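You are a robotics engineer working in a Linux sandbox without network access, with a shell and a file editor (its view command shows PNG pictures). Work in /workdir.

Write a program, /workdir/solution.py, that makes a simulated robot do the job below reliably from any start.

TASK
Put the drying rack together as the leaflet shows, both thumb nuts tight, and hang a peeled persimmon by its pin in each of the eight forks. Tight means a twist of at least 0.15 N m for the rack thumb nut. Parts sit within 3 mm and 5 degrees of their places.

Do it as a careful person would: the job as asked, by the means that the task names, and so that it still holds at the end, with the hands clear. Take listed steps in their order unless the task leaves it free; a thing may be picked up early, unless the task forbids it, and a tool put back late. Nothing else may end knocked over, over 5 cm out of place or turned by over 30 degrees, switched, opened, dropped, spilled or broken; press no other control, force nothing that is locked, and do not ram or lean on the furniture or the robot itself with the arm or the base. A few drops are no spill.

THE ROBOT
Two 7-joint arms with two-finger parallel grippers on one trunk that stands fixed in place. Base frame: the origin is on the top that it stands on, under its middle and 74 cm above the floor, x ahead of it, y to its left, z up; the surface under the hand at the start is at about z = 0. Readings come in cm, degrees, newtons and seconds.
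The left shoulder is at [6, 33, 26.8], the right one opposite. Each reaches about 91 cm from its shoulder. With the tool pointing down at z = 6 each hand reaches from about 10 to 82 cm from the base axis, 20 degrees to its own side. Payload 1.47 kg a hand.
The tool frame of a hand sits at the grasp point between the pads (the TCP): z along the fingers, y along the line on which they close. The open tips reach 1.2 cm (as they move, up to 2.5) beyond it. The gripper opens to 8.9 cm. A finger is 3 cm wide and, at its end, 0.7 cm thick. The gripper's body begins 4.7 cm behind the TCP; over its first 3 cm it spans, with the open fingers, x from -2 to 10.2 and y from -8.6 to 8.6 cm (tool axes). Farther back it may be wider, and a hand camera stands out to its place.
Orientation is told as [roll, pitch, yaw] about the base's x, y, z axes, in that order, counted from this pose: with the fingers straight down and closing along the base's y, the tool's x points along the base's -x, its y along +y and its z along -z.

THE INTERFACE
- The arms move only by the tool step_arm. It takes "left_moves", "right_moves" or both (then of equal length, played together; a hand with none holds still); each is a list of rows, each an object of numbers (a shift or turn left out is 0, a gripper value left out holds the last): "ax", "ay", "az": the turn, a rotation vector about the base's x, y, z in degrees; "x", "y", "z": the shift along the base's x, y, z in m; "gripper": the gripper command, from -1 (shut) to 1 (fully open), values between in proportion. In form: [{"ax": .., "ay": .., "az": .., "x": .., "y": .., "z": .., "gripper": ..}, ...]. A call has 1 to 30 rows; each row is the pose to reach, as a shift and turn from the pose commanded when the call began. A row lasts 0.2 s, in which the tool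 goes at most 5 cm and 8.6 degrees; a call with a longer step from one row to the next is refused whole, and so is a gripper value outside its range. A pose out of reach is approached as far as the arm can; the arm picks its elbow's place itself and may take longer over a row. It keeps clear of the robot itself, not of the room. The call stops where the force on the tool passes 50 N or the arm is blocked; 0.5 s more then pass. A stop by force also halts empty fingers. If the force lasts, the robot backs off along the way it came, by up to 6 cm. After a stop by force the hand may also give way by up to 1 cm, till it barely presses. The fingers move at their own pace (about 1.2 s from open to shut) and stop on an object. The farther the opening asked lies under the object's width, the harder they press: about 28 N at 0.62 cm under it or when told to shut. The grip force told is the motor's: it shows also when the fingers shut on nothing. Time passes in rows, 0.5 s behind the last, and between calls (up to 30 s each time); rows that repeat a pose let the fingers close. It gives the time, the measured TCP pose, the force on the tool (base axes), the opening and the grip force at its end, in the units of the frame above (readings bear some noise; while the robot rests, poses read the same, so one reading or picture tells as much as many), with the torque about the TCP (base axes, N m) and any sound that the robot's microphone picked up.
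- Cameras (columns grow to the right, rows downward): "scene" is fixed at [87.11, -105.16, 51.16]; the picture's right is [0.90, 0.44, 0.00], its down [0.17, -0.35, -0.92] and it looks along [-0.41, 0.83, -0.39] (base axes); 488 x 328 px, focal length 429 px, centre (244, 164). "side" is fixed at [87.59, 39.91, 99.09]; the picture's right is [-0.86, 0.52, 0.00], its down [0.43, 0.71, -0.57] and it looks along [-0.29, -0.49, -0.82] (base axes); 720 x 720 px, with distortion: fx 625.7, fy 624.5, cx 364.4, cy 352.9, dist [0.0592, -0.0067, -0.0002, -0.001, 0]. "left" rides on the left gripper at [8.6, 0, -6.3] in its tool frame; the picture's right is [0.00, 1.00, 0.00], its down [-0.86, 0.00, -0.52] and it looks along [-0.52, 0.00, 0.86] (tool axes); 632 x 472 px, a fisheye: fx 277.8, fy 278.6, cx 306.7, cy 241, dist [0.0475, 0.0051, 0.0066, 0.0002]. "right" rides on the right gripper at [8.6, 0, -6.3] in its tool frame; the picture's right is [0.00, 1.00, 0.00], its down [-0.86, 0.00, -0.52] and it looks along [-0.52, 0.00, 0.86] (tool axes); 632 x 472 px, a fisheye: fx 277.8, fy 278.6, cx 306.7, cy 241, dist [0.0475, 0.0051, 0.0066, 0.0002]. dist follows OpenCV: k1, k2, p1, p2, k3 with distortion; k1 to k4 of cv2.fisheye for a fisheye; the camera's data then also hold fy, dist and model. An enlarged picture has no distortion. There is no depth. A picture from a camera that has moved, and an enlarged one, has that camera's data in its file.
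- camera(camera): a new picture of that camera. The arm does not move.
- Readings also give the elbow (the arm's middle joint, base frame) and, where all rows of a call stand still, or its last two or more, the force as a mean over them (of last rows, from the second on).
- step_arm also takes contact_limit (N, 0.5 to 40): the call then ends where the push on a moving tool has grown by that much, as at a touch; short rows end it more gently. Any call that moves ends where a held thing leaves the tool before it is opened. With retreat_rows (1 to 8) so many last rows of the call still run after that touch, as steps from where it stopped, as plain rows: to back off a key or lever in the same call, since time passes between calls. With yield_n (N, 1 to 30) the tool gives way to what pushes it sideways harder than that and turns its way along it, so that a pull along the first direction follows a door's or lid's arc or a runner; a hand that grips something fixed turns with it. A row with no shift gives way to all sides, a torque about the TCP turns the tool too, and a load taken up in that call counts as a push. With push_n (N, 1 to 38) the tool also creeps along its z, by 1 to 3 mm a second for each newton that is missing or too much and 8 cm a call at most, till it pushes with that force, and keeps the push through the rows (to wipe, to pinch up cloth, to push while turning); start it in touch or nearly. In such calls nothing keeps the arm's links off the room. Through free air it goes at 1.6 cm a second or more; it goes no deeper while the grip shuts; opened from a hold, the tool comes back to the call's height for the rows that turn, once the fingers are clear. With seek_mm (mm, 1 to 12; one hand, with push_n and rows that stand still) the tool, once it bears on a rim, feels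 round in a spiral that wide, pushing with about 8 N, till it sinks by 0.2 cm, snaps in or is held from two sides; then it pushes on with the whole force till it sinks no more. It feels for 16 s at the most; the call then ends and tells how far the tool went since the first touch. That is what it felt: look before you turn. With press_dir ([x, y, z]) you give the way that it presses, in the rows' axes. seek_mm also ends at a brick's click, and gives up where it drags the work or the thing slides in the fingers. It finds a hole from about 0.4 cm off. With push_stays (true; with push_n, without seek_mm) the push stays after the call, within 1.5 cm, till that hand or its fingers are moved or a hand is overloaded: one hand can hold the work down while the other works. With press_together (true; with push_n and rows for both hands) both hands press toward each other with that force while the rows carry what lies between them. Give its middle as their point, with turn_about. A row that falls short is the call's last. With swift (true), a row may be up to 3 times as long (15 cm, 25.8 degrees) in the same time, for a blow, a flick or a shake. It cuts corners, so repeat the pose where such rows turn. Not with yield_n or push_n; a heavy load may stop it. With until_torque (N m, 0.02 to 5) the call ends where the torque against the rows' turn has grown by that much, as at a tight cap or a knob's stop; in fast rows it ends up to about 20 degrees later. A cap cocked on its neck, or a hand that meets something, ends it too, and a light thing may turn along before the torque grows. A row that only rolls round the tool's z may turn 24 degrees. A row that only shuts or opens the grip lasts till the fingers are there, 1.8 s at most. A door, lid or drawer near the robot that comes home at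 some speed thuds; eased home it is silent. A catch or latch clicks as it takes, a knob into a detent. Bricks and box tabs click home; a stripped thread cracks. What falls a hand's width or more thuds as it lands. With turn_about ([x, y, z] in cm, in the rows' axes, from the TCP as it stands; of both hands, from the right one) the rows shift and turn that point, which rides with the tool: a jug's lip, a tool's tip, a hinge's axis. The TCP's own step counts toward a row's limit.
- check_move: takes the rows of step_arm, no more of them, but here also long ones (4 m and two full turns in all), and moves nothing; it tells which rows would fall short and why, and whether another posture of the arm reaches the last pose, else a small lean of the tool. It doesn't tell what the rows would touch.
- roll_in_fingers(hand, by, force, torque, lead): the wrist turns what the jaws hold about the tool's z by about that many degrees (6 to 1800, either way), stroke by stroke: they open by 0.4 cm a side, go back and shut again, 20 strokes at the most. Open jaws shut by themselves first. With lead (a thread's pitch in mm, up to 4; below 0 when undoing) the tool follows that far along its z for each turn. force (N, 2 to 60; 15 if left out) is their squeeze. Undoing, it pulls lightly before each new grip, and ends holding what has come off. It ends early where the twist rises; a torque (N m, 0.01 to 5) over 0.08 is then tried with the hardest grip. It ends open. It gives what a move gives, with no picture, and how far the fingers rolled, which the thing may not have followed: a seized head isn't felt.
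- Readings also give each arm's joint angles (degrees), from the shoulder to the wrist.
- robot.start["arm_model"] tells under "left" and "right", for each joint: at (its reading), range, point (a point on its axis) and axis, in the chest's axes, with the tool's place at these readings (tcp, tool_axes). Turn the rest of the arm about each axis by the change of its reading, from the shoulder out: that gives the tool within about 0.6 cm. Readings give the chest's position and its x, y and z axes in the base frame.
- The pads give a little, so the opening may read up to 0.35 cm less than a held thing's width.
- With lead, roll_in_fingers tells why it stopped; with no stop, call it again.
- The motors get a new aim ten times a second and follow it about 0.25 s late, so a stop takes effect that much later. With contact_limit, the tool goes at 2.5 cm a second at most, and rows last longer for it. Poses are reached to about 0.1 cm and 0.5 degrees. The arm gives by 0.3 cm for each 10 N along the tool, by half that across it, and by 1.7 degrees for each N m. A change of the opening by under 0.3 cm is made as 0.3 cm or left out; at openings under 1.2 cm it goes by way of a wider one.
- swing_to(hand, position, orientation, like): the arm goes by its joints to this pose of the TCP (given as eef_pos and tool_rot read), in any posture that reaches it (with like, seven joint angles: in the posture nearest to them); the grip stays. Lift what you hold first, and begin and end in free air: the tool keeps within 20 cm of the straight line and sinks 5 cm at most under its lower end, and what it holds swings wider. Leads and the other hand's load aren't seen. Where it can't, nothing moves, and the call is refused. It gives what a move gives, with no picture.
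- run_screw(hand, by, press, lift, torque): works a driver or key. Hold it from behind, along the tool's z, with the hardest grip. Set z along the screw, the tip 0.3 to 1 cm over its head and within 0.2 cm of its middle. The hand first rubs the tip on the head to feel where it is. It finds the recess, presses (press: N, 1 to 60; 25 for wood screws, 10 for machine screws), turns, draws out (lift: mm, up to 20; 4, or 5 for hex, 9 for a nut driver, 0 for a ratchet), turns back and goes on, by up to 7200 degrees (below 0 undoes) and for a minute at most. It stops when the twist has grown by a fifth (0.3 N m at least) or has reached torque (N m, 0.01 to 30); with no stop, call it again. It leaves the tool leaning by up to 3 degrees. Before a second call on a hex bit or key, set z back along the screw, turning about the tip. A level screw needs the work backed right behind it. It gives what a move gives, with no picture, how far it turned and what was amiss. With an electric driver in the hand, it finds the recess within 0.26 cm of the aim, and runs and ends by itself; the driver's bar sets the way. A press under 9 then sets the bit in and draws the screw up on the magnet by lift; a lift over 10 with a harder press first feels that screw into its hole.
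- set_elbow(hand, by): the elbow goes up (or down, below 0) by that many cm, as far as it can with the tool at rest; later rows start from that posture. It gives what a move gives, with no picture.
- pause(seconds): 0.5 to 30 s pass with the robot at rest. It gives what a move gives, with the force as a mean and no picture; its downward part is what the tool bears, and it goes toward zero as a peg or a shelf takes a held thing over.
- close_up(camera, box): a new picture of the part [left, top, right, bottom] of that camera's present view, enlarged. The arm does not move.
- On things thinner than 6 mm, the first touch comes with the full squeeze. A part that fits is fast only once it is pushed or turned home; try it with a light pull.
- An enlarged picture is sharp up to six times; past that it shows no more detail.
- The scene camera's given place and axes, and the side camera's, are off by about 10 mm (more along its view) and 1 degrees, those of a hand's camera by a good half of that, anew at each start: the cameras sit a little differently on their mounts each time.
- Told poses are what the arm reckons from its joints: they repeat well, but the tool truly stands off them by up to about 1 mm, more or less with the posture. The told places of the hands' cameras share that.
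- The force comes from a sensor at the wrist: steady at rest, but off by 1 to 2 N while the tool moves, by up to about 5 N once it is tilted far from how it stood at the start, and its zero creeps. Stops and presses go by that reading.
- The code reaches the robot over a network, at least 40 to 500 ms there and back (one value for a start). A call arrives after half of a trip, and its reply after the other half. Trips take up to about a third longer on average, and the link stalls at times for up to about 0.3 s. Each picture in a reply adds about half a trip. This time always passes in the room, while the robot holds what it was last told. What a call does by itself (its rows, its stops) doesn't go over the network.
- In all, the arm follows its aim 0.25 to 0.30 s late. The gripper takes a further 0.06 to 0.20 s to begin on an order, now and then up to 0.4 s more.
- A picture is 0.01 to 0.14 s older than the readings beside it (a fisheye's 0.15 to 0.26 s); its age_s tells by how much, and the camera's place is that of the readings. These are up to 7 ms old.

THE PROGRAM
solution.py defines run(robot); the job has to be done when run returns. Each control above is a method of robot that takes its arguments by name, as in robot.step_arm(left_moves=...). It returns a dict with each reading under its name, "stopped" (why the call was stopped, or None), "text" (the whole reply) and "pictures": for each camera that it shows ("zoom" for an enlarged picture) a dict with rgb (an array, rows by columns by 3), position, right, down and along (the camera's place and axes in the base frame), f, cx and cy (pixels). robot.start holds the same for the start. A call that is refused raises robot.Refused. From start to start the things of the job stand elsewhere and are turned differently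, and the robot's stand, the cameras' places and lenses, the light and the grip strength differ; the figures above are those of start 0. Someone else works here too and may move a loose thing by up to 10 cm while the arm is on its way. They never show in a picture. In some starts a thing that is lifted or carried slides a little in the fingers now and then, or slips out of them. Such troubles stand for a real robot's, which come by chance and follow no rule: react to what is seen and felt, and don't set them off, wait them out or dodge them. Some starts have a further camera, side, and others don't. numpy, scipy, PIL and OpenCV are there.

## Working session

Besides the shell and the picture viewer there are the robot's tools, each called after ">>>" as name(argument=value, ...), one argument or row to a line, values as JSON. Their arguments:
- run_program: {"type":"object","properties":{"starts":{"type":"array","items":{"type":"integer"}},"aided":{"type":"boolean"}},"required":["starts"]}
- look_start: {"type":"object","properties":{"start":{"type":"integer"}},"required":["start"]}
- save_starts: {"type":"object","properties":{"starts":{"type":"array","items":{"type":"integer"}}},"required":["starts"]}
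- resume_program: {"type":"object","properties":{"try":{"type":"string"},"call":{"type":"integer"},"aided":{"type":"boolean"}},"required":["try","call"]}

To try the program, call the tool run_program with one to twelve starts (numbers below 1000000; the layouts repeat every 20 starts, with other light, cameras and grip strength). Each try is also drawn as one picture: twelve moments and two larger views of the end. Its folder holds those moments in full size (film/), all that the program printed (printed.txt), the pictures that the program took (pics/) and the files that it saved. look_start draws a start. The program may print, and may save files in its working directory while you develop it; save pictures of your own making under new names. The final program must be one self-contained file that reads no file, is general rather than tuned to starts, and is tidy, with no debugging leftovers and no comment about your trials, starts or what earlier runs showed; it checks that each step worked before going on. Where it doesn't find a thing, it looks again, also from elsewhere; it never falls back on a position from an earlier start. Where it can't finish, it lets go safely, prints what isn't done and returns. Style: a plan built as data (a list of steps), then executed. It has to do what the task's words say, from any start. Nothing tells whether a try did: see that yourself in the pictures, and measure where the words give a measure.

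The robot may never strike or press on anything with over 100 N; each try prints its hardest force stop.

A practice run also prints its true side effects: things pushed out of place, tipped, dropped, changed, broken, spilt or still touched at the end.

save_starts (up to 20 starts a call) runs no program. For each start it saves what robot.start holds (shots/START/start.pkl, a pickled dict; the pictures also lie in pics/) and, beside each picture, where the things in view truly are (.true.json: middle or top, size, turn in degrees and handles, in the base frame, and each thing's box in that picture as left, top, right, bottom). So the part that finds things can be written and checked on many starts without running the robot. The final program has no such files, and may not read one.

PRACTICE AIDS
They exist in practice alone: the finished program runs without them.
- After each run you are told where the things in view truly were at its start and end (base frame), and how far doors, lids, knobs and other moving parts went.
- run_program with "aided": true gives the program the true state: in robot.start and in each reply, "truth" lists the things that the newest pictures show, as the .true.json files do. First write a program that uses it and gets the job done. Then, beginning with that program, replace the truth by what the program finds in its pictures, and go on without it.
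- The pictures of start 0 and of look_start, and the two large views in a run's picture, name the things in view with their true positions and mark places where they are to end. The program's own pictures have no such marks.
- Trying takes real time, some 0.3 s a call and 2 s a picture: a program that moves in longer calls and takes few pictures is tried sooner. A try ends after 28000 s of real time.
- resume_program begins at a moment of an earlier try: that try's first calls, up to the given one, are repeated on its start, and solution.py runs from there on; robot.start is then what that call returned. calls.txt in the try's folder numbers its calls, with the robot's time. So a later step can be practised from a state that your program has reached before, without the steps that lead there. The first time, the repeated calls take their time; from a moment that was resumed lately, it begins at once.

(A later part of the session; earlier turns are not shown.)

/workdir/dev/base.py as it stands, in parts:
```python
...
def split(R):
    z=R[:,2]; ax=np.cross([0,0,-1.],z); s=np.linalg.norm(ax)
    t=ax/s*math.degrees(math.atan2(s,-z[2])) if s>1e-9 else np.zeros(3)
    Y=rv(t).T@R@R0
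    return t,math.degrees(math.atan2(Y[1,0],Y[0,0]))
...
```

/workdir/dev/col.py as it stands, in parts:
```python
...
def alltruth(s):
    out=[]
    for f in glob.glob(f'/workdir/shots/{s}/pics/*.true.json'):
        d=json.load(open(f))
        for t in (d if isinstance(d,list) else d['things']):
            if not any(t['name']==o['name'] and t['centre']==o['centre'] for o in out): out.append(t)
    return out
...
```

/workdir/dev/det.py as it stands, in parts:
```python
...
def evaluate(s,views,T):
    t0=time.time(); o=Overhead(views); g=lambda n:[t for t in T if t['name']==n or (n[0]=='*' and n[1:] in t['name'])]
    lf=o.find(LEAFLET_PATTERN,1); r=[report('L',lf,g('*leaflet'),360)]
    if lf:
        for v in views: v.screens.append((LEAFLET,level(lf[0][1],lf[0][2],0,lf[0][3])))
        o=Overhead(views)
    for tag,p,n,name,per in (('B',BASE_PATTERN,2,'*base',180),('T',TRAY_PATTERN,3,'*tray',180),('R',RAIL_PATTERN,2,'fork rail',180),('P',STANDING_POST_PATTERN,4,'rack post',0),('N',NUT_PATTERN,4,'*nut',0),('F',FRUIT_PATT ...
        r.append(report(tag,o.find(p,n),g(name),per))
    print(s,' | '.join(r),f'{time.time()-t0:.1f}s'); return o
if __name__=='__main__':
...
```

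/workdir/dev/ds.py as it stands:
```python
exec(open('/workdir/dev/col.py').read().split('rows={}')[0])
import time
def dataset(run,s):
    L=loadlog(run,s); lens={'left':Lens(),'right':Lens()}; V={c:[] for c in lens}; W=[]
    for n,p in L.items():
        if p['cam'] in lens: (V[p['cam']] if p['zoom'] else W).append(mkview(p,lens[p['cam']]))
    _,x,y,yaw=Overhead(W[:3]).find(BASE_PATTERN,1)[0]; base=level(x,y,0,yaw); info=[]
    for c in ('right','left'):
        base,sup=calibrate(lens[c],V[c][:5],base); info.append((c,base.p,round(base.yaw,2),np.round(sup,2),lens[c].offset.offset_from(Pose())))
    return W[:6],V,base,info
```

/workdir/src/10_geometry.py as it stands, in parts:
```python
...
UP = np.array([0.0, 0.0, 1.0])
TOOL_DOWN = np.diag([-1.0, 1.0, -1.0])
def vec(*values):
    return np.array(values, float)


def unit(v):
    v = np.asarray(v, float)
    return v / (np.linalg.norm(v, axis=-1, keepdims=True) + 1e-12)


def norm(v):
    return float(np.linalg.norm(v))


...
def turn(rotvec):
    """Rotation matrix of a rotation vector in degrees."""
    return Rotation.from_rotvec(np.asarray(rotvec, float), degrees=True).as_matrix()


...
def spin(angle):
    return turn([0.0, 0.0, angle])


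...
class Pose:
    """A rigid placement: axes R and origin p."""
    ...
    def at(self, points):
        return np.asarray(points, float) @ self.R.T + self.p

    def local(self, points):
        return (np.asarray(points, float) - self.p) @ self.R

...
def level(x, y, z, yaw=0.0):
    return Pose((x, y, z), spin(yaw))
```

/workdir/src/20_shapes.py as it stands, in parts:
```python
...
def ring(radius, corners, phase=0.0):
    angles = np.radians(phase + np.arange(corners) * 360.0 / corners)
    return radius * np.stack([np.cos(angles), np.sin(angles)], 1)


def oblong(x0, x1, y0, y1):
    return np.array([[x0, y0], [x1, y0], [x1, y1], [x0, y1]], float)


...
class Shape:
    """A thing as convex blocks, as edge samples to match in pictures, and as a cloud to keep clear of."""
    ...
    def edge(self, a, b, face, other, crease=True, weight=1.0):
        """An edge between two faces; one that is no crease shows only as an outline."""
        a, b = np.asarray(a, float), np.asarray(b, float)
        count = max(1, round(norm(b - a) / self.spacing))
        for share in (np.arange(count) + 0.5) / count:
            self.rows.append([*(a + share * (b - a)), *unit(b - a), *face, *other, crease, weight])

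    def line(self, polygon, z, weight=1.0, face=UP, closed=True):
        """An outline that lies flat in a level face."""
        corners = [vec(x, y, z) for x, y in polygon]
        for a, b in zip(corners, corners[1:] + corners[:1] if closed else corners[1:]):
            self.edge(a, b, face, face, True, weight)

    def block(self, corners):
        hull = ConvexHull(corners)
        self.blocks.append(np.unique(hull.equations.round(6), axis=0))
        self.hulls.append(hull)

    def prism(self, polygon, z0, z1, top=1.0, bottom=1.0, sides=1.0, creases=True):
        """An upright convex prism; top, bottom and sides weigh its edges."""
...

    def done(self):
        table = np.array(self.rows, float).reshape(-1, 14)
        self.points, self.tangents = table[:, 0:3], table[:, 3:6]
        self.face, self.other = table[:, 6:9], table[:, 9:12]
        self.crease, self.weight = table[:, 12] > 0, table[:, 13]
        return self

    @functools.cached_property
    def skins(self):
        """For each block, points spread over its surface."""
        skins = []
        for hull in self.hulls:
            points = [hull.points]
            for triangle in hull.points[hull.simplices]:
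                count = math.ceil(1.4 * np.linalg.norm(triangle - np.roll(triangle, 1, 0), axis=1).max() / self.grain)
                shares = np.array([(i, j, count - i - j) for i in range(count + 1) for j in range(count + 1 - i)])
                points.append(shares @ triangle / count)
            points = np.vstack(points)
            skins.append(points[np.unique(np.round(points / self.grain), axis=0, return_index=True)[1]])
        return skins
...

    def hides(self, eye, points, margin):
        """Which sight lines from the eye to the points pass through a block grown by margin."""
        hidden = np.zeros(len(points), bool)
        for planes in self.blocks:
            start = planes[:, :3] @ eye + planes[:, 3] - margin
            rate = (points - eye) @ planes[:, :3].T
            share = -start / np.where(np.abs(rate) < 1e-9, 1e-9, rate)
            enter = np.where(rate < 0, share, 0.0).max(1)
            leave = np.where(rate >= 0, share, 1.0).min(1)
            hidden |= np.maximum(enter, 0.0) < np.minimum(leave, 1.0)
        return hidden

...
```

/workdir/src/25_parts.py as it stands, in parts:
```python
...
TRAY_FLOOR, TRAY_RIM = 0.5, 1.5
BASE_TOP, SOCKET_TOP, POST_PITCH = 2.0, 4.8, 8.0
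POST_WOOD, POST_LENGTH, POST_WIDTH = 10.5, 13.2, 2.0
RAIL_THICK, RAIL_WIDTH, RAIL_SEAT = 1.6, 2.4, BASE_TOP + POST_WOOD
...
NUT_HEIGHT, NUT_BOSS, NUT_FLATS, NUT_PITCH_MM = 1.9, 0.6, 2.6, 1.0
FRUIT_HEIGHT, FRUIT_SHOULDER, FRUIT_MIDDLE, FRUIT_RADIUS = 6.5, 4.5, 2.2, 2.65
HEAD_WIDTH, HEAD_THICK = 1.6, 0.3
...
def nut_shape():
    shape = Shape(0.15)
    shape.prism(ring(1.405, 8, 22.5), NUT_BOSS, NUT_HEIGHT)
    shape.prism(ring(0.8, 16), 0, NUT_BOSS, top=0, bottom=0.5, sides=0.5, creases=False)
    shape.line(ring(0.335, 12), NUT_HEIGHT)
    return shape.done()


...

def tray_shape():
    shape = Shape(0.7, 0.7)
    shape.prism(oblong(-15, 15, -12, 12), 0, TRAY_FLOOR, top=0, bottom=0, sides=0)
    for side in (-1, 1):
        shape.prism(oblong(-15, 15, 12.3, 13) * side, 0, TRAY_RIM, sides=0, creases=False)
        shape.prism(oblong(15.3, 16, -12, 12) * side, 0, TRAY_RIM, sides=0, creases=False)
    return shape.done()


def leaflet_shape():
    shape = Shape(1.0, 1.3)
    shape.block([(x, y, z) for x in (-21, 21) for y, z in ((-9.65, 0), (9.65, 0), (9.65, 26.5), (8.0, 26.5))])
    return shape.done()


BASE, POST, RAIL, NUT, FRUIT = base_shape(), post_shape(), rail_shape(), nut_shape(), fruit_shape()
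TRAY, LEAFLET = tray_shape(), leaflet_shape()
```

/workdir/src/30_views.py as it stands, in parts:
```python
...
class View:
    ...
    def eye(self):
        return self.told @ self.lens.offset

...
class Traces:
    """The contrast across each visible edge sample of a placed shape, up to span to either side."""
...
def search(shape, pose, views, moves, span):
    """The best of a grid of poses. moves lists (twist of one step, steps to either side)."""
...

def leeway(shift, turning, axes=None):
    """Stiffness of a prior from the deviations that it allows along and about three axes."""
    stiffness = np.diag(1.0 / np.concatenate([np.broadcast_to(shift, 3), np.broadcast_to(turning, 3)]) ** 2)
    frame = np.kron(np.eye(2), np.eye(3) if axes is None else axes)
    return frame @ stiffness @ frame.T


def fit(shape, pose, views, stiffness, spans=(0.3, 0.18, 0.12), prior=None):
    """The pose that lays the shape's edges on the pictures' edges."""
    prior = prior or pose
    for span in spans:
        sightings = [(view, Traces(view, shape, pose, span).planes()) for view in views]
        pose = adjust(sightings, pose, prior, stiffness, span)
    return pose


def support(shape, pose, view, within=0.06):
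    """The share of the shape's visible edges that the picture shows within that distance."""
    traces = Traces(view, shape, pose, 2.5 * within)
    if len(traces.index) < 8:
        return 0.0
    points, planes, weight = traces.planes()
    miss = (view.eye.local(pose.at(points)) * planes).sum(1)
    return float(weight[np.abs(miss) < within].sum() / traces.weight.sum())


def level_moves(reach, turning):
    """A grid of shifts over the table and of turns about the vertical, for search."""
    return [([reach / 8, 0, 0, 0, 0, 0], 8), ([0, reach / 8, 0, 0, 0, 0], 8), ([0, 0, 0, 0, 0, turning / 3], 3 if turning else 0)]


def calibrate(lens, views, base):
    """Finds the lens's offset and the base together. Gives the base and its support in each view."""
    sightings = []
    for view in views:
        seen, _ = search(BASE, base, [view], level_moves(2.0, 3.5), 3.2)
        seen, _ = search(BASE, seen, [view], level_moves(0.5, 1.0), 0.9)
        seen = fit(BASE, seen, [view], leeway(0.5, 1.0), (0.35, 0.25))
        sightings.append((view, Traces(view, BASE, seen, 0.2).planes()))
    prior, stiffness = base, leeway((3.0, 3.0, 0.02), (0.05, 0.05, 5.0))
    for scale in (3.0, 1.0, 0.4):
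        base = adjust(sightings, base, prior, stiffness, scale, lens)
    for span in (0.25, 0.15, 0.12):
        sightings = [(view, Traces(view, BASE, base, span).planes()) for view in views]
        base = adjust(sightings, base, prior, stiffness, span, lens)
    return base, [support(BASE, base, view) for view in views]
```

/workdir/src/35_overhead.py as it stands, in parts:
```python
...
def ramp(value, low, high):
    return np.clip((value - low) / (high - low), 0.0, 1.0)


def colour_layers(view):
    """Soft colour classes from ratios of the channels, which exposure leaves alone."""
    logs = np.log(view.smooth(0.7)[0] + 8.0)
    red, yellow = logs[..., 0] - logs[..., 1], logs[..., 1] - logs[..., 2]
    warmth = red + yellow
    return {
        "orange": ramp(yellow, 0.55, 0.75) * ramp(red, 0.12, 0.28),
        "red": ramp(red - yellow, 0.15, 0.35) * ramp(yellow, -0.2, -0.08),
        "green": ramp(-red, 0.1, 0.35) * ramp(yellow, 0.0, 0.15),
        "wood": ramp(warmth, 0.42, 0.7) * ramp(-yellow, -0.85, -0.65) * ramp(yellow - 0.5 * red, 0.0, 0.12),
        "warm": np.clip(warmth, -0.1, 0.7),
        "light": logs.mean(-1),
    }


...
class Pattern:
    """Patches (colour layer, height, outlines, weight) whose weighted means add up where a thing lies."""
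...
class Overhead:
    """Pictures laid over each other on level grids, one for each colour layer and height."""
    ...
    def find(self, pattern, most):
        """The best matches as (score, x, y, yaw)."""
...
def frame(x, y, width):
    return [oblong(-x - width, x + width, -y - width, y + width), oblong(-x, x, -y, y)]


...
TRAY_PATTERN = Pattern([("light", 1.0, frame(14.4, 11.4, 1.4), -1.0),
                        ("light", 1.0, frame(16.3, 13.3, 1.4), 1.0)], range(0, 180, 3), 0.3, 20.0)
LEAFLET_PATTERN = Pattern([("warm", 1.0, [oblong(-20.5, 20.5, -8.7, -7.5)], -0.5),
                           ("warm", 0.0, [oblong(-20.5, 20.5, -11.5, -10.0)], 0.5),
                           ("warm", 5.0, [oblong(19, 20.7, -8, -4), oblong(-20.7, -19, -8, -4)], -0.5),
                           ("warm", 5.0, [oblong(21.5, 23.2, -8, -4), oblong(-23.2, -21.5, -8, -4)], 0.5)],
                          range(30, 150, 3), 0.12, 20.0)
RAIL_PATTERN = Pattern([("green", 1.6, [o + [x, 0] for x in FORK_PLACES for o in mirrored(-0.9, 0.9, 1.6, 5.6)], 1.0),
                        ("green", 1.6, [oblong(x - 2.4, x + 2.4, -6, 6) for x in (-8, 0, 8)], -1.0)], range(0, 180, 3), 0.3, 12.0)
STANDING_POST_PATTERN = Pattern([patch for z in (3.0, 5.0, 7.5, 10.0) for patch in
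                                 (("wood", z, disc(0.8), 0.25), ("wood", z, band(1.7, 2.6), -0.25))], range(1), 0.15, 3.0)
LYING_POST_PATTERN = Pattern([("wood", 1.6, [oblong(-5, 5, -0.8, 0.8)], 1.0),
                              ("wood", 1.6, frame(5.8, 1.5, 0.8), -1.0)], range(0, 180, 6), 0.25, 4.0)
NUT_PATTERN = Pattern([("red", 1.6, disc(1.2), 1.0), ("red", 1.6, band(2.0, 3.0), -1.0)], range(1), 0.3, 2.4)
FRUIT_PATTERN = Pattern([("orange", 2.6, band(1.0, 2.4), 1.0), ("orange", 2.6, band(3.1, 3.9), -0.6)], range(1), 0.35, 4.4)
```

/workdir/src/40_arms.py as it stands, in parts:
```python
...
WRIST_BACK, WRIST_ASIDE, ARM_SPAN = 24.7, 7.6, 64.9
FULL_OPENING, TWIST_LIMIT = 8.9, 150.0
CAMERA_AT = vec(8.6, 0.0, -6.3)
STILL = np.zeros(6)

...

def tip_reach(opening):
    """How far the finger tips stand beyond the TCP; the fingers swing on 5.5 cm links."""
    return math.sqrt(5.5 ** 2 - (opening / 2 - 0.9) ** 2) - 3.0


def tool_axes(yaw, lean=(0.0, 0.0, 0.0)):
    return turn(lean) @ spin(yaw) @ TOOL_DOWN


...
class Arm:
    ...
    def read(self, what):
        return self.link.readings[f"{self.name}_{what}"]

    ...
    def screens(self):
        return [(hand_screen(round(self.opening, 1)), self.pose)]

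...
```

View /tmp/v/a.jpg

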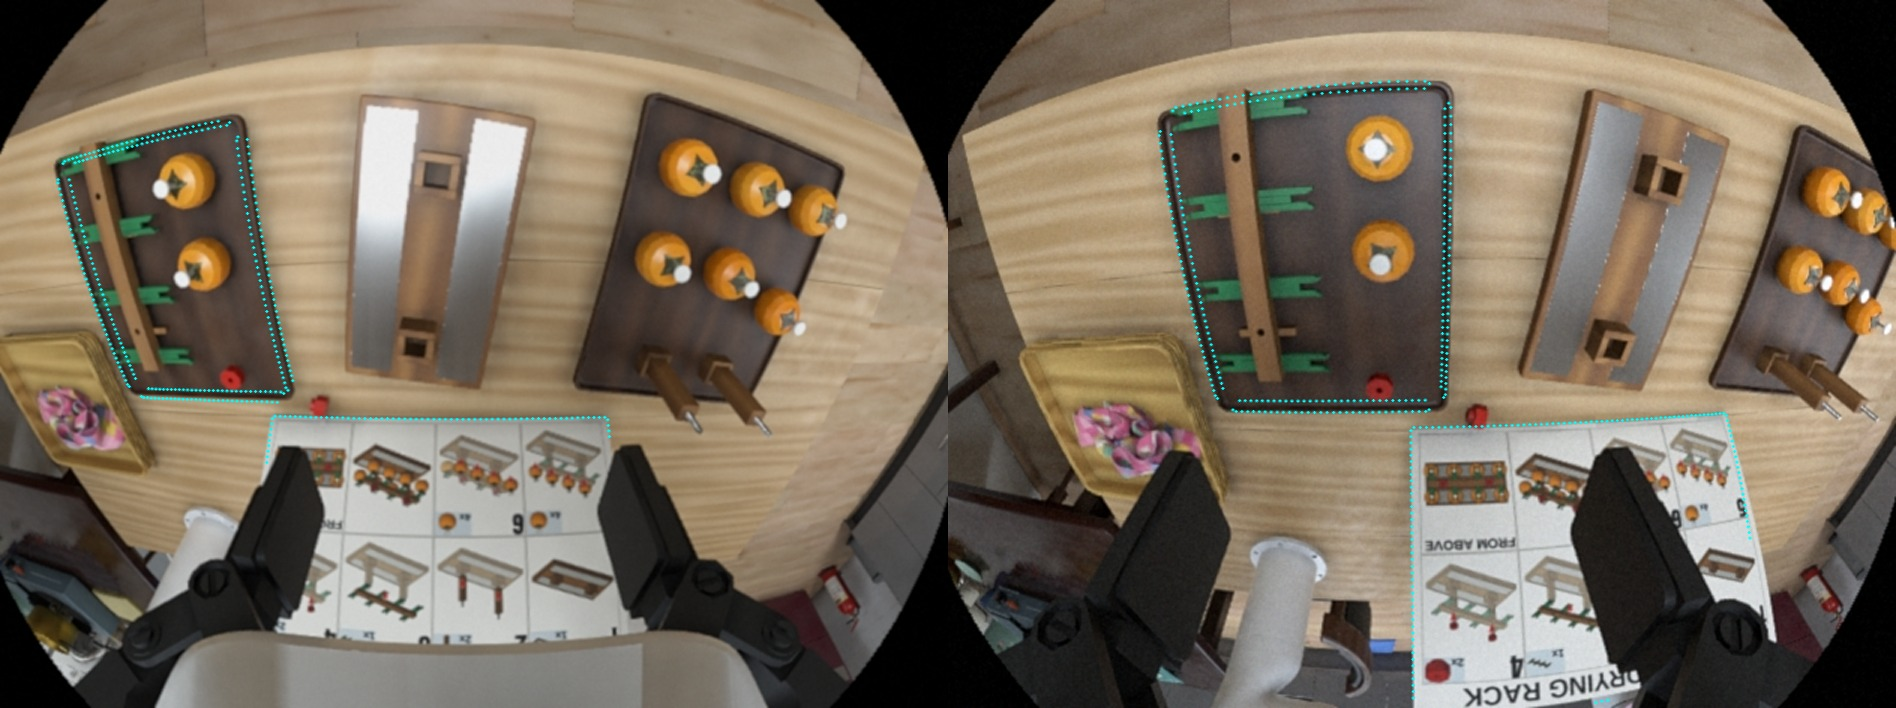

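```bash
cd /workdir; python3 - <<'E'
s=open('src/25_parts.py').read()
a=s.index('def tray_shape'); b=s.index('BASE, POST, RAIL')
s=s[:a]+'''def tray_shape():
    shape = Shape(0.7, 0.6)
    shape.prism(oblong(-15.3, 15.3, -12.3, 12.3), 0, TRAY_FLOOR, top=0, bottom=0, sides=0)
    for side in (-1, 1):
        shape.prism(oblong(-15.3, 15.3, 12.3, 12.8) * side, 0, TRAY_RIM, sides=0, creases=False)
        shape.prism(oblong(15.3, 15.8, -12.3, 12.3) * side, 0, TRAY_RIM, sides=0, creases=False)
    return shape.done()


def leaflet_front(z):
    """The leaflet leans back from its lower edge."""
    return -10.15 + z / math.tan(math.radians(60.0))


def leaflet_shape():
    shape = Shape(1.0, 1.0)
    sheet = [vec(x, leaflet_front(z), z) for x, z in ((-21, 0.6), (21, 0.6), (21, 26.5), (-21, 26.5))]
    shape.block(sheet + [vec(x, y, 0.0) for x in (-21, 21) for y in (-9.6, 9.65)])
    face = unit(np.cross(sheet[1] - sheet[0], sheet[2] - sheet[1]))
    for a, b in zip(sheet[-1:] + sheet[:2], sheet[:3]):
        shape.edge(a, b, face, face)
    return shape.done()


'''+s[b:]
s=s.replace("""    shape.line(ring(0.335, 12), NUT_HEIGHT)
""","""    shape.line(ring(0.335, 12), NUT_HEIGHT)
    shape.line(ring(0.335, 12), 0.0, face=-UP)
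""")
open('src/25_parts.py','w').write(s)
s=open('src/35_overhead.py').read()
a=s.index('LEAFLET_PATTERN'); b=s.index('RAIL_PATTERN')
s=s[:a]+'''LEAFLET_PATTERN = Pattern([("pale", 0.0, [oblong(-20.5, 20.5, -12.0, -10.4)], -0.5)] + [patch for z in (1.5, 5.0, 9.0) for patch in (
    ("pale", z, [oblong(-20.5, 20.5, leaflet_front(z) - 0.4, leaflet_front(z) + 0.8)], 0.33),
    ("pale", z, [oblong(x, x + 2.5, leaflet_front(z) - 1.0, leaflet_front(z) + 1.0) for x in (-24.0, 21.5)], -0.17))],
    range(30, 150, 3), 0.4, 20.0)
'''+s[b:]
s=s.replace('''        "warm": np.clip''','''        "pale": ramp(-warmth, -0.3, -0.18) * ramp(logs.mean(-1) - np.median(logs), -0.2, 0.1),
        "warm": np.clip''')
s=s.replace('"red": ramp(red - yellow, 0.15, 0.35) * ramp(yellow, -0.2, -0.08)','"red": ramp(red - yellow, 0.15, 0.35) * ramp(yellow, -0.12, -0.03)')
open('src/35_overhead.py','w').write(s)
E
cat > /tmp/t.py <<'E'
exec(open('/workdir/dev/ds.py').read())
exec(open('/workdir/dev/det.py').read().split('import time')[1].split("if __name__")[0])
for s in (0,3,8,16,17):
    W,V,base,info=dataset(16,s); evaluate(s,W,alltruth(s))
E
python3 /tmp/t.py; python3 dev/det.py | cut -c1-60
```

```text
0 L1/1 0.78 e0.8 a1 | B1/1 0.48 e0.2 a1 FP 0.26@52,4 | T1/1 0.67 e0.0 a1 FP 0.72@52,-38 | R1/1 0.81 e0.2 a1 FP 0.59@74,27 | P2/2 0.52 e0.1 FP 0.36@32,38 0.24@52,-1 | N2/2 0.92 e0.2 | F8/8 0.72 e0.4 3.8s
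3 L1/1 0.74 e0.0 a0 | B1/1 0.42 e0.2 a1 FP 0.27@40,-4 | T1/1 0.71 e0.2 a1 FP 0.76@52,22 | R1/1 0.86 e0.2 a0 FP 0.55@68,27 | P2/2 0.34 e0.6 FP 0.28@31,38 0.26@64,-12 | N2/2 0.93 e0.3 FP 0.36@28,42 0.33@33,42 | F8/8 0.75 e0.5 3.6s
8 L1/1 0.74 e0.4 a0 | B1/1 0.41 e0.4 a0 FP 0.28@42,-6 | T1/1 0.71 e0.1 a0 FP 0.68@53,-38 | R1/1 0.84 e0.3 a1 FP 0.53@71,27 | P2/2 0.56 e0.4 FP 0.29@32,38 0.21@35,38 | N2/2 0.82 e0.6 | F8/8 0.68 e0.4 3.6s
16 L1/1 0.80 e0.7 a0 | B1/1 0.47 e0.2 a0 FP 0.26@54,-19 | T1/1 0.76 e0.1 a0 FP 0.70@52,-38 | R1/1 0.86 e0.2 a0 FP 0.55@68,27 | P2/2 0.49 e0.5 FP 0.32@32,38 0.26@56,-5 | N2/2 0.79 e0.4 | F8/8 0.69 e0.4 3.9s
17 L1/1 0.78 e0.6 a0 | B1/1 0.45 e0.2 a1 FP 0.33@41,-18 | T1/1 0.73 e0.2 a1 FP 0.71@53,-48 | R1/1 0.85 e0.3 a1 FP 0.53@68,18 | P2/2 0.47 e0.2 FP 0.28@39,47 0.27@62,-58 | N2/2 0.90 e0.3 | F8/8 0.71 e0.2 4.0s
0 L1/1 0.74 e0.1 a1 | B1/1 0.40 e0.6 a1 FP 0.27@53,4 | T1/1 
2 L1/1 0.74 e0.5 a2 | B1/1 0.41 e0.8 a1 FP 0.28@40,-3 | T1/1
4 L1/1 0.82 e0.3 a0 | B1/1 0.29 e0.9 a3 | T1/1 0.53 e0.5 a0 
6 L1/1 0.72 e0.2 a0 | B1/1 0.39 e0.2 a1 FP 0.22@52,26 | T1/1
8 L1/1 0.67 e0.6 a3 | B1/1 0.39 e0.7 a0 FP 0.26@42,-7 | T1/1
10 L0/1 0.00 e0.0 a0 FP 0.53@22,-6 | B1/1 0.41 e1.1 a1 FP 0.
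12 L1/1 0.77 e0.4 a0 | B1/1 0.43 e0.1 a0 FP 0.25@41,-6 | T1/
14 L1/1 0.70 e0.5 a1 | B1/1 0.41 e0.4 a2 FP 0.25@55,4 | T1/1
16 L1/1 0.74 e0.2 a0 | B1/1 0.34 e0.8 a0 FP 0.20@58,28 | T1/
18 L0/0 0.00 e0.0 a0 FP 0.41@24,-8 | B1/1 0.47 e0.8 a0 FP 0.
```

```bash
cd /workdir; python3 - <<'E'
s=open('src/30_views.py').read()
a=s.index('def leeway'); b=s.index('def fit(')
s=s[:a]+'''def about(pivot):
    """The matrix that takes a twist about the origin to the same twist about the pivot."""
    matrix = np.eye(6)
    matrix[:3, 3:] = np.cross(np.eye(3), pivot).T * math.radians(1.0)
    return matrix


def leeway(shift, turning, axes=np.eye(3), pivot=np.zeros(3)):
    """Stiffness of a prior from the deviations that it allows along and about three axes through a pivot."""
    stiffness = np.diag(1.0 / np.concatenate([np.broadcast_to(shift, 3), np.broadcast_to(turning, 3)]) ** 2)
    change = np.kron(np.eye(2), axes.T) @ about(pivot)
    return change.T @ stiffness @ change


'''+s[b:]
s=s.replace('''def support(shape, pose, view, within=0.06):
    """The share of the shape's visible edges that the picture shows within that distance."""
    traces = Traces(view, shape, pose, 2.5 * within)
    if len(traces.index) < 8:
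        return 0.0
    points, planes, weight = traces.planes()
    miss = (view.eye.local(pose.at(points)) * planes).sum(1)
    return float(weight[np.abs(miss) < within].sum() / traces.weight.sum())
''','''def support(shape, pose, views, within=0.06):
    """The share of the shape's visible edges that the pictures show within that distance."""
    shown, total = 0.0, 8.0
    for view in views:
        near = max(within, 0.9 * norm(pose.p - view.eye.p) / view.focal[0])
        traces = Traces(view, shape, pose, 2.5 * near)
        points, planes, weight = traces.planes()
        miss = (view.eye.local(pose.at(points)) * planes).sum(1)
        shown += weight[np.abs(miss) < near].sum()
        total += traces.weight.sum()
    return float(shown / total)
''')
s=s.replace('[support(BASE, base, view) for view in views]','[support(BASE, base, [view]) for view in views]')
s=s.replace('''def calibrate(''','''def locate(shape, guesses, views, reach=1.2, turning=4.5, spans=(0.3, 0.2, 0.15)):
    """The best fit that any of the guesses leads to, and its support."""
    tried = [search(shape, guess, views, level_moves(reach, turning), 1.6 * reach) for guess in guesses]
    fits = [fit(shape, pose, views, leeway((0.5, 0.5, 0.15), (1.5, 1.5, 5.0)), spans)
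            for pose, _ in sorted(tried, key=lambda pair: -pair[1])[:4]]
    return max(((pose, support(shape, pose, views)) for pose in fits), key=lambda pair: pair[1])


def calibrate(''')
open('src/30_views.py','w').write(s)

s=open('src/20_shapes.py').read()
s=s.replace('''    def hides(''','''    @functools.cached_property
    def boxes(self):
        return np.array([np.stack([hull.min_bound, hull.max_bound], 1).ravel() for hull in self.hulls])

    def hides(''')
open('src/20_shapes.py','w').write(s)
E
cat > src/37_kinds.py <<'E'
# ------------------------------------------------------- the things of the job

@dataclass(eq=False)
class Grip:
    """Where the finger tips' middle lies on a thing and how the tool is turned, in the thing's frame."""

    tips: Pose
    width: float
    cost: float = 0.0

    def tool(self, pose):
        return pose @ self.tips @ Pose((0.0, 0.0, -tip_reach(self.width)))


def grips(width, tips, pitch, yaws, cost=0.0):
    """Grips that lean by pitch toward tips' +x, with the camera on either side, for each yaw."""
    return [Grip(level(0, 0, 0, yaw) @ Pose(tips, turn([0, pitch, 0]) @ spin(side) @ TOOL_DOWN), width, cost)
            for yaw in yaws for side in (0, 180)]


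def turned(attitude, yaws):
    return [level(0, 0, 0, yaw) @ attitude for yaw in yaws]


@dataclass(eq=False)
class Kind:
    """A kind of part: how it looks and lies, and how it is taken."""

    name: str
    shape: Shape
    count: int
    middle: float
    rests: list
    top_grips: list
    other_grips: list = field(default_factory=list)
    lying: Pose = None
    pinch: float = FULL_OPENING


LYING_POST = Pose((-POST_WOOD / 2, 0, 0.97), turn([0, 90, 0]))
LYING_NUT = Pose((-1.2, 0, NUT_FLATS / 2), turn([0, 90, 0]))
OVERTURNED_NUT = Pose((0, 0, NUT_HEIGHT), turn([0, 180, 0]))
LYING_FRUIT = Pose((-1.98, 0, 3.52), turn([0, 116, 0]))

POSTS = Kind(
    "post", POST, 2, POST_WOOD / 2, lying=LYING_POST,
    rests=[(STANDING_POST_PATTERN, turned(Pose(), range(0, 90, 10))), (LYING_POST_PATTERN, turned(LYING_POST, (0, 180)))],
    top_grips=grips(POST_WIDTH, (0, 0, POST_WOOD - 2.2), 0, (0, 90)),
    other_grips=[grip for z in (7.0, 4.5) for x, pitch in ((0.0, 60), (0.3, 45), (-0.6, 90))
                 for grip in grips(POST_WIDTH, (x, 0, z), pitch, range(0, 360, 90), abs(pitch - 60) / 100)])
RAILS = Kind(
    "rail", RAIL, 1, RAIL_THICK / 2,
    rests=[(RAIL_PATTERN, [level(0, 0, z) for z in (0.0, 1.0)])],
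    top_grips=grips(RAIL_WIDTH, (0, 0, 0.25), 0, (0,)) + grips(RAIL_WIDTH, (POST_PITCH, 0, 0.25), 0, (0, 180), 2.0))
NUTS = Kind(
    "thumb nut", NUT, 2, 1.2, lying=LYING_NUT,
    rests=[(NUT_PATTERN, turned(Pose(), range(0, 45, 9)) + turned(OVERTURNED_NUT, range(0, 45, 9))
            + turned(LYING_NUT, range(0, 360, 12)))],
    top_grips=grips(NUT_FLATS, (0, 0, 0.7), 0, range(0, 180, 45)) + grips(NUT_FLATS, (0, 0, 1.2), 0, range(0, 180, 45), 0.7),
    other_grips=[grip for x, z, pitch, cost in ((-0.3, 1.45, 60, 0.0), (0.0, 1.25, 45, 0.2), (-0.8, 1.25, 90, 0.5), (0.0, 0.6, 135, 0.0),
                                                (0.3, 0.9, 150, 0.0), (0.0, 1.55, 180, 0.5))
                 for grip in grips(NUT_FLATS, (x, 0, z), pitch, range(0, 360, 45), cost)]
    + [Grip(level(0, 0, 0, yaw) @ Pose((-0.8, 0, NUT_HEIGHT / 2), turn([0, 90, 0]) @ spin(side) @ TOOL_DOWN), NUT_HEIGHT, 0.7)
       for yaw in range(0, 360, 45) for side in (90, 270)])
FRUITS = Kind(
    "persimmon", FRUIT, 8, FRUIT_MIDDLE, lying=LYING_FRUIT, pinch=0.3,
    rests=[(FRUIT_PATTERN, [Pose()] + turned(LYING_FRUIT, range(0, 360, 15)))],
    top_grips=grips(HEAD_WIDTH, (0, 0, FRUIT_HEIGHT - HEAD_THICK - TIPS_UNDER_HEAD), 0, range(0, 180, 30)))
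KINDS = (RAILS, FRUITS, NUTS, POSTS)


@dataclass(eq=False)
class Thing:
    """A loose part; guesses are the ways it may lie as long as it hasn't been seen from near."""

    kind: Kind
    pose: Pose
    guesses: list = field(default_factory=list)
    merit: float = 1.0

    @property
    def middle(self):
        return self.pose.at([0.0, 0.0, self.kind.middle])

    @property
    def cloud(self):
        return self.pose.at(self.kind.shape.cloud)


E
python3 - <<'E'
import re
s=open('/workdir/src/40_arms.py').read()
a=s.index('def tip_reach'); b=s.index('def tool_axes')
tip=s[a:b]; s=s[:a]+s[b:]
s=s.replace('FULL_OPENING, TWIST_LIMIT = 8.9, 150.0\nCAMERA_AT = vec(8.6, 0.0, -6.3)\n','TWIST_LIMIT = 150.0\n')
open('/workdir/src/40_arms.py','w').write(s)
k=open('/workdir/src/37_kinds.py').read()
k=k.replace('@dataclass(eq=False)\nclass Grip','FULL_OPENING, TIPS_UNDER_HEAD = 8.9, 0.3\n\n\n'+tip+'@dataclass(eq=False)\nclass Grip',1)
open('/workdir/src/37_kinds.py','w').write(k)
E
cat > /tmp/t.py <<'E'
exec(open('/workdir/dev/ds.py').read())
for s in (0,3,8,16,17):
    W,V,base,info=dataset(16,s); T=alltruth(s); t0=time.time()
    o=Overhead(W); _,x,y,yaw=o.find(LEAFLET_PATTERN,1)[0]
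    lf,m=locate(LEAFLET,[level(x,y,0,yaw)],W,1.5,3,(0.5,0.3)); print(s,'leaflet',lf.p,round(lf.yaw,1),round(m,2),[(t['centre'],t['yaw']) for t in T if 'leaflet' in t['name']])
    trays=[locate(TRAY,[level(x,y,0,yaw)],W,0.6,2) for _,x,y,yaw in o.find(TRAY_PATTERN,3)]; print('  trays',[(t.p,round(t.yaw,1),round(m,2)) for t,m in trays])
    def floor(p):
        for pose,half,top in [(base,(14,7.5),2)]+[(t,(15.3,12.3),.5) for t,_ in trays]:
            if (abs(pose.local(p)[:2])<half).all(): return top
        return 0
    for v in W: v.screens.append((LEAFLET,lf))
    o=Overhead(W)
    for k in KINDS:
        out=[]
        for pat,att in k.rests:
            for sc,x,y,yaw in o.find(pat,k.count+2):
                vs=sorted(W,key=lambda v:norm(v.eye.p-vec(x,y,0)))[:3]
                p,m=locate(k.shape,[level(x,y,floor(vec(x,y,0)),yaw)@a for a in att],vs); c=p.at([0,0,k.middle])
                e=min(math.hypot(*(np.array(t['centre'])-c)[:2]) for t in T if k.name in t['name'].replace('tray','') and 'tray' not in t['name'])
                out.append(f"{'' if e<1.5 else 'FP'}({sc:.2f} {m:.2f} t{p.tilt:.0f}"+(f" e{e:.1f})" if e<1.5 else f" {c[0]:.0f},{c[1]:.0f})"))
        print('  ',k.name,' '.join(out),f'{time.time()-t0:.1f}')
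E
python3 /tmp/t.py
```

```text
0 leaflet [23.645  2.886 -0.093] 89.0 0.77 [([23.7, 2.9, 13.3], 89.0)]
  trays [(array([ 52.624, -37.983,  -0.116]), -0.1, 0.6), (array([52.891, 21.986, -0.081]), 0.8, 0.6)]
   rail (0.81 0.66 t0 e0.1) FP(0.59 0.60 t1 74,27) FP(0.44 0.38 t0 42,29) 3.6
   persimmon (0.78 0.81 t0 e0.1) (0.76 0.80 t0 e0.0) (0.76 0.81 t0 e0.1) (0.75 0.80 t0 e0.1) (0.75 0.78 t0 e0.1) (0.74 0.80 t0 e0.0) (0.74 0.78 t0 e0.1) (0.72 0.81 t0 e0.1) 5.7
   thumb nut (0.95 0.71 t1 e0.1) (0.92 0.69 t1 e0.1) 6.6
   post (0.53 0.53 t0 e0.1) (0.52 0.54 t1 e0.1) FP(0.36 0.30 t0 33,39) FP(0.24 0.23 t1 53,-1) FP(0.53 0.41 t91 50,29) FP(0.47 0.39 t91 54,29) FP(0.46 0.32 t90 22,43) FP(0.43 0.41 t91 56,29) 8.1
3 leaflet [23.749 -8.649  0.147] 92.9 0.72 [([23.6, -8.8, 13.3], 93.0)]
  trays [(array([52.553, 22.024, -0.081]), -0.0, 0.55), (array([ 54.569, -34.044,  -0.087]), 175.8, 0.57)]
   rail (0.86 0.65 t0 e0.0) FP(0.55 0.45 t2 69,27) FP(0.45 0.34 t1 36,27) 3.5
   persimmon (0.78 0.78 t0 e0.2) (0.78 0.67 t1 e0.2) (0.77 0.78 t0 e0.1) (0.77 0.76 t0 e0.2) (0.77 0.76 t1 e0.2) (0.76 0.78 t0 e0.1) (0.75 0.70 t0 e0.2) (0.75 0.70 t0 e0.2) 5.6
   thumb nut (0.96 0.68 t1 e0.1) (0.93 0.66 t2 e0.0) FP(0.36 0.36 t93 28,42) FP(0.33 0.40 t91 32,43) 7.3
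   post (0.36 0.49 t1 e0.3) (0.34 0.44 t2 e0.4) FP(0.28 0.23 t0 32,39) FP(0.26 0.16 t1 64,-12) FP(0.58 0.39 t91 44,28) FP(0.51 0.39 t91 50,28) FP(0.49 0.41 t92 55,28) FP(0.43 0.42 t91 61,28) 8.6
8 leaflet [24.044 -7.995  0.16 ] 90.0 0.58 [([24.0, -8.0, 13.3], 90.0)]
  trays [(array([52.537, 21.955, -0.115]), 0.2, 0.53), (array([ 52.762, -38.461,  -0.003]), 173.3, 0.52)]
   rail (0.84 0.61 t1 e0.2) FP(0.53 0.49 t1 71,27) FP(0.44 0.37 t0 39,27) 3.4
   persimmon (0.74 0.77 t0 e0.1) (0.73 0.71 t0 e0.1) (0.73 0.70 t0 e0.1) (0.72 0.75 t0 e0.1) (0.71 0.74 t0 e0.2) (0.71 0.77 t0 e0.1) (0.70 0.77 t0 e0.1) (0.68 0.74 t0 e0.2) 5.4
   thumb nut (0.92 0.54 t91 e0.4) (0.88 0.71 t2 e0.1) 6.2
   post (0.57 0.52 t1 e0.0) (0.56 0.53 t2 e0.1) FP(0.29 0.27 t0 32,38) FP(0.21 0.29 t1 34,38) FP(0.49 0.34 t90 26,39) FP(0.48 0.32 t90 22,43) FP(0.42 0.28 t90 21,48) FP(0.40 0.38 t90 46,43) 7.6
16 leaflet [23.815 -7.277 -0.003] 90.3 0.75 [([23.8, -7.2, 13.3], 90.0)]
  trays [(array([52.55 , 22.067, -0.096]), 0.1, 0.64), (array([ 52.696, -37.953,  -0.133]), -0.0, 0.61)]
   rail (0.86 0.67 t0 e0.0) FP(0.55 0.47 t1 68,27) FP(0.45 0.37 t0 36,27) 3.3
   persimmon (0.75 0.79 t0 e0.1) (0.75 0.80 t0 e0.1) (0.75 0.78 t0 e0.1) (0.74 0.77 t0 e0.1) (0.73 0.80 t0 e0.1) (0.73 0.77 t0 e0.1) (0.70 0.80 t0 e0.1) (0.69 0.70 t0 e0.1) 5.2
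   thumb nut (0.94 0.69 t1 e0.1) (0.80 0.65 t1 e0.1) 5.9
   post (0.50 0.54 t1 e0.1) (0.49 0.53 t1 e0.1) FP(0.32 0.29 t1 33,39) FP(0.26 0.19 t2 57,-4) FP(0.49 0.43 t92 44,27) FP(0.48 0.39 t90 26,39) FP(0.47 0.38 t91 22,43) FP(0.47 0.40 t91 50,28) 7.3
17 leaflet [ 23.652 -17.742  -0.41 ] 90.0 0.69 [([24.0, -18.0, 13.3], 90.0)]
  trays [(array([51.908, 12.904, -0.12 ]), 0.5, 0.64), (array([ 53.261, -47.755,  -0.107]), 177.5, 0.49)]
   rail (0.85 0.58 t1 e0.1) FP(0.53 0.37 t2 68,18) FP(0.45 0.37 t1 36,18) 3.5
   persimmon (0.77 0.78 t0 e0.1) (0.75 0.77 t0 e0.1) (0.75 0.80 t0 e0.1) (0.74 0.81 t0 e0.1) (0.74 0.80 t0 e0.1) (0.73 0.76 t0 e0.2) (0.72 0.78 t0 e0.1) (0.71 0.80 t1 e0.1) 5.6
   thumb nut (0.94 0.68 t1 e0.2) (0.90 0.58 t95 e0.1) 6.6
   post (0.50 0.56 t1 e0.2) (0.46 0.54 t0 e0.1) FP(0.28 0.21 t3 38,48) FP(0.27 0.26 t0 63,-58) FP(0.52 0.29 t91 43,18) FP(0.49 0.30 t92 49,18) FP(0.47 0.35 t90 27,29) FP(0.46 0.34 t89 29,29) 8.0
```

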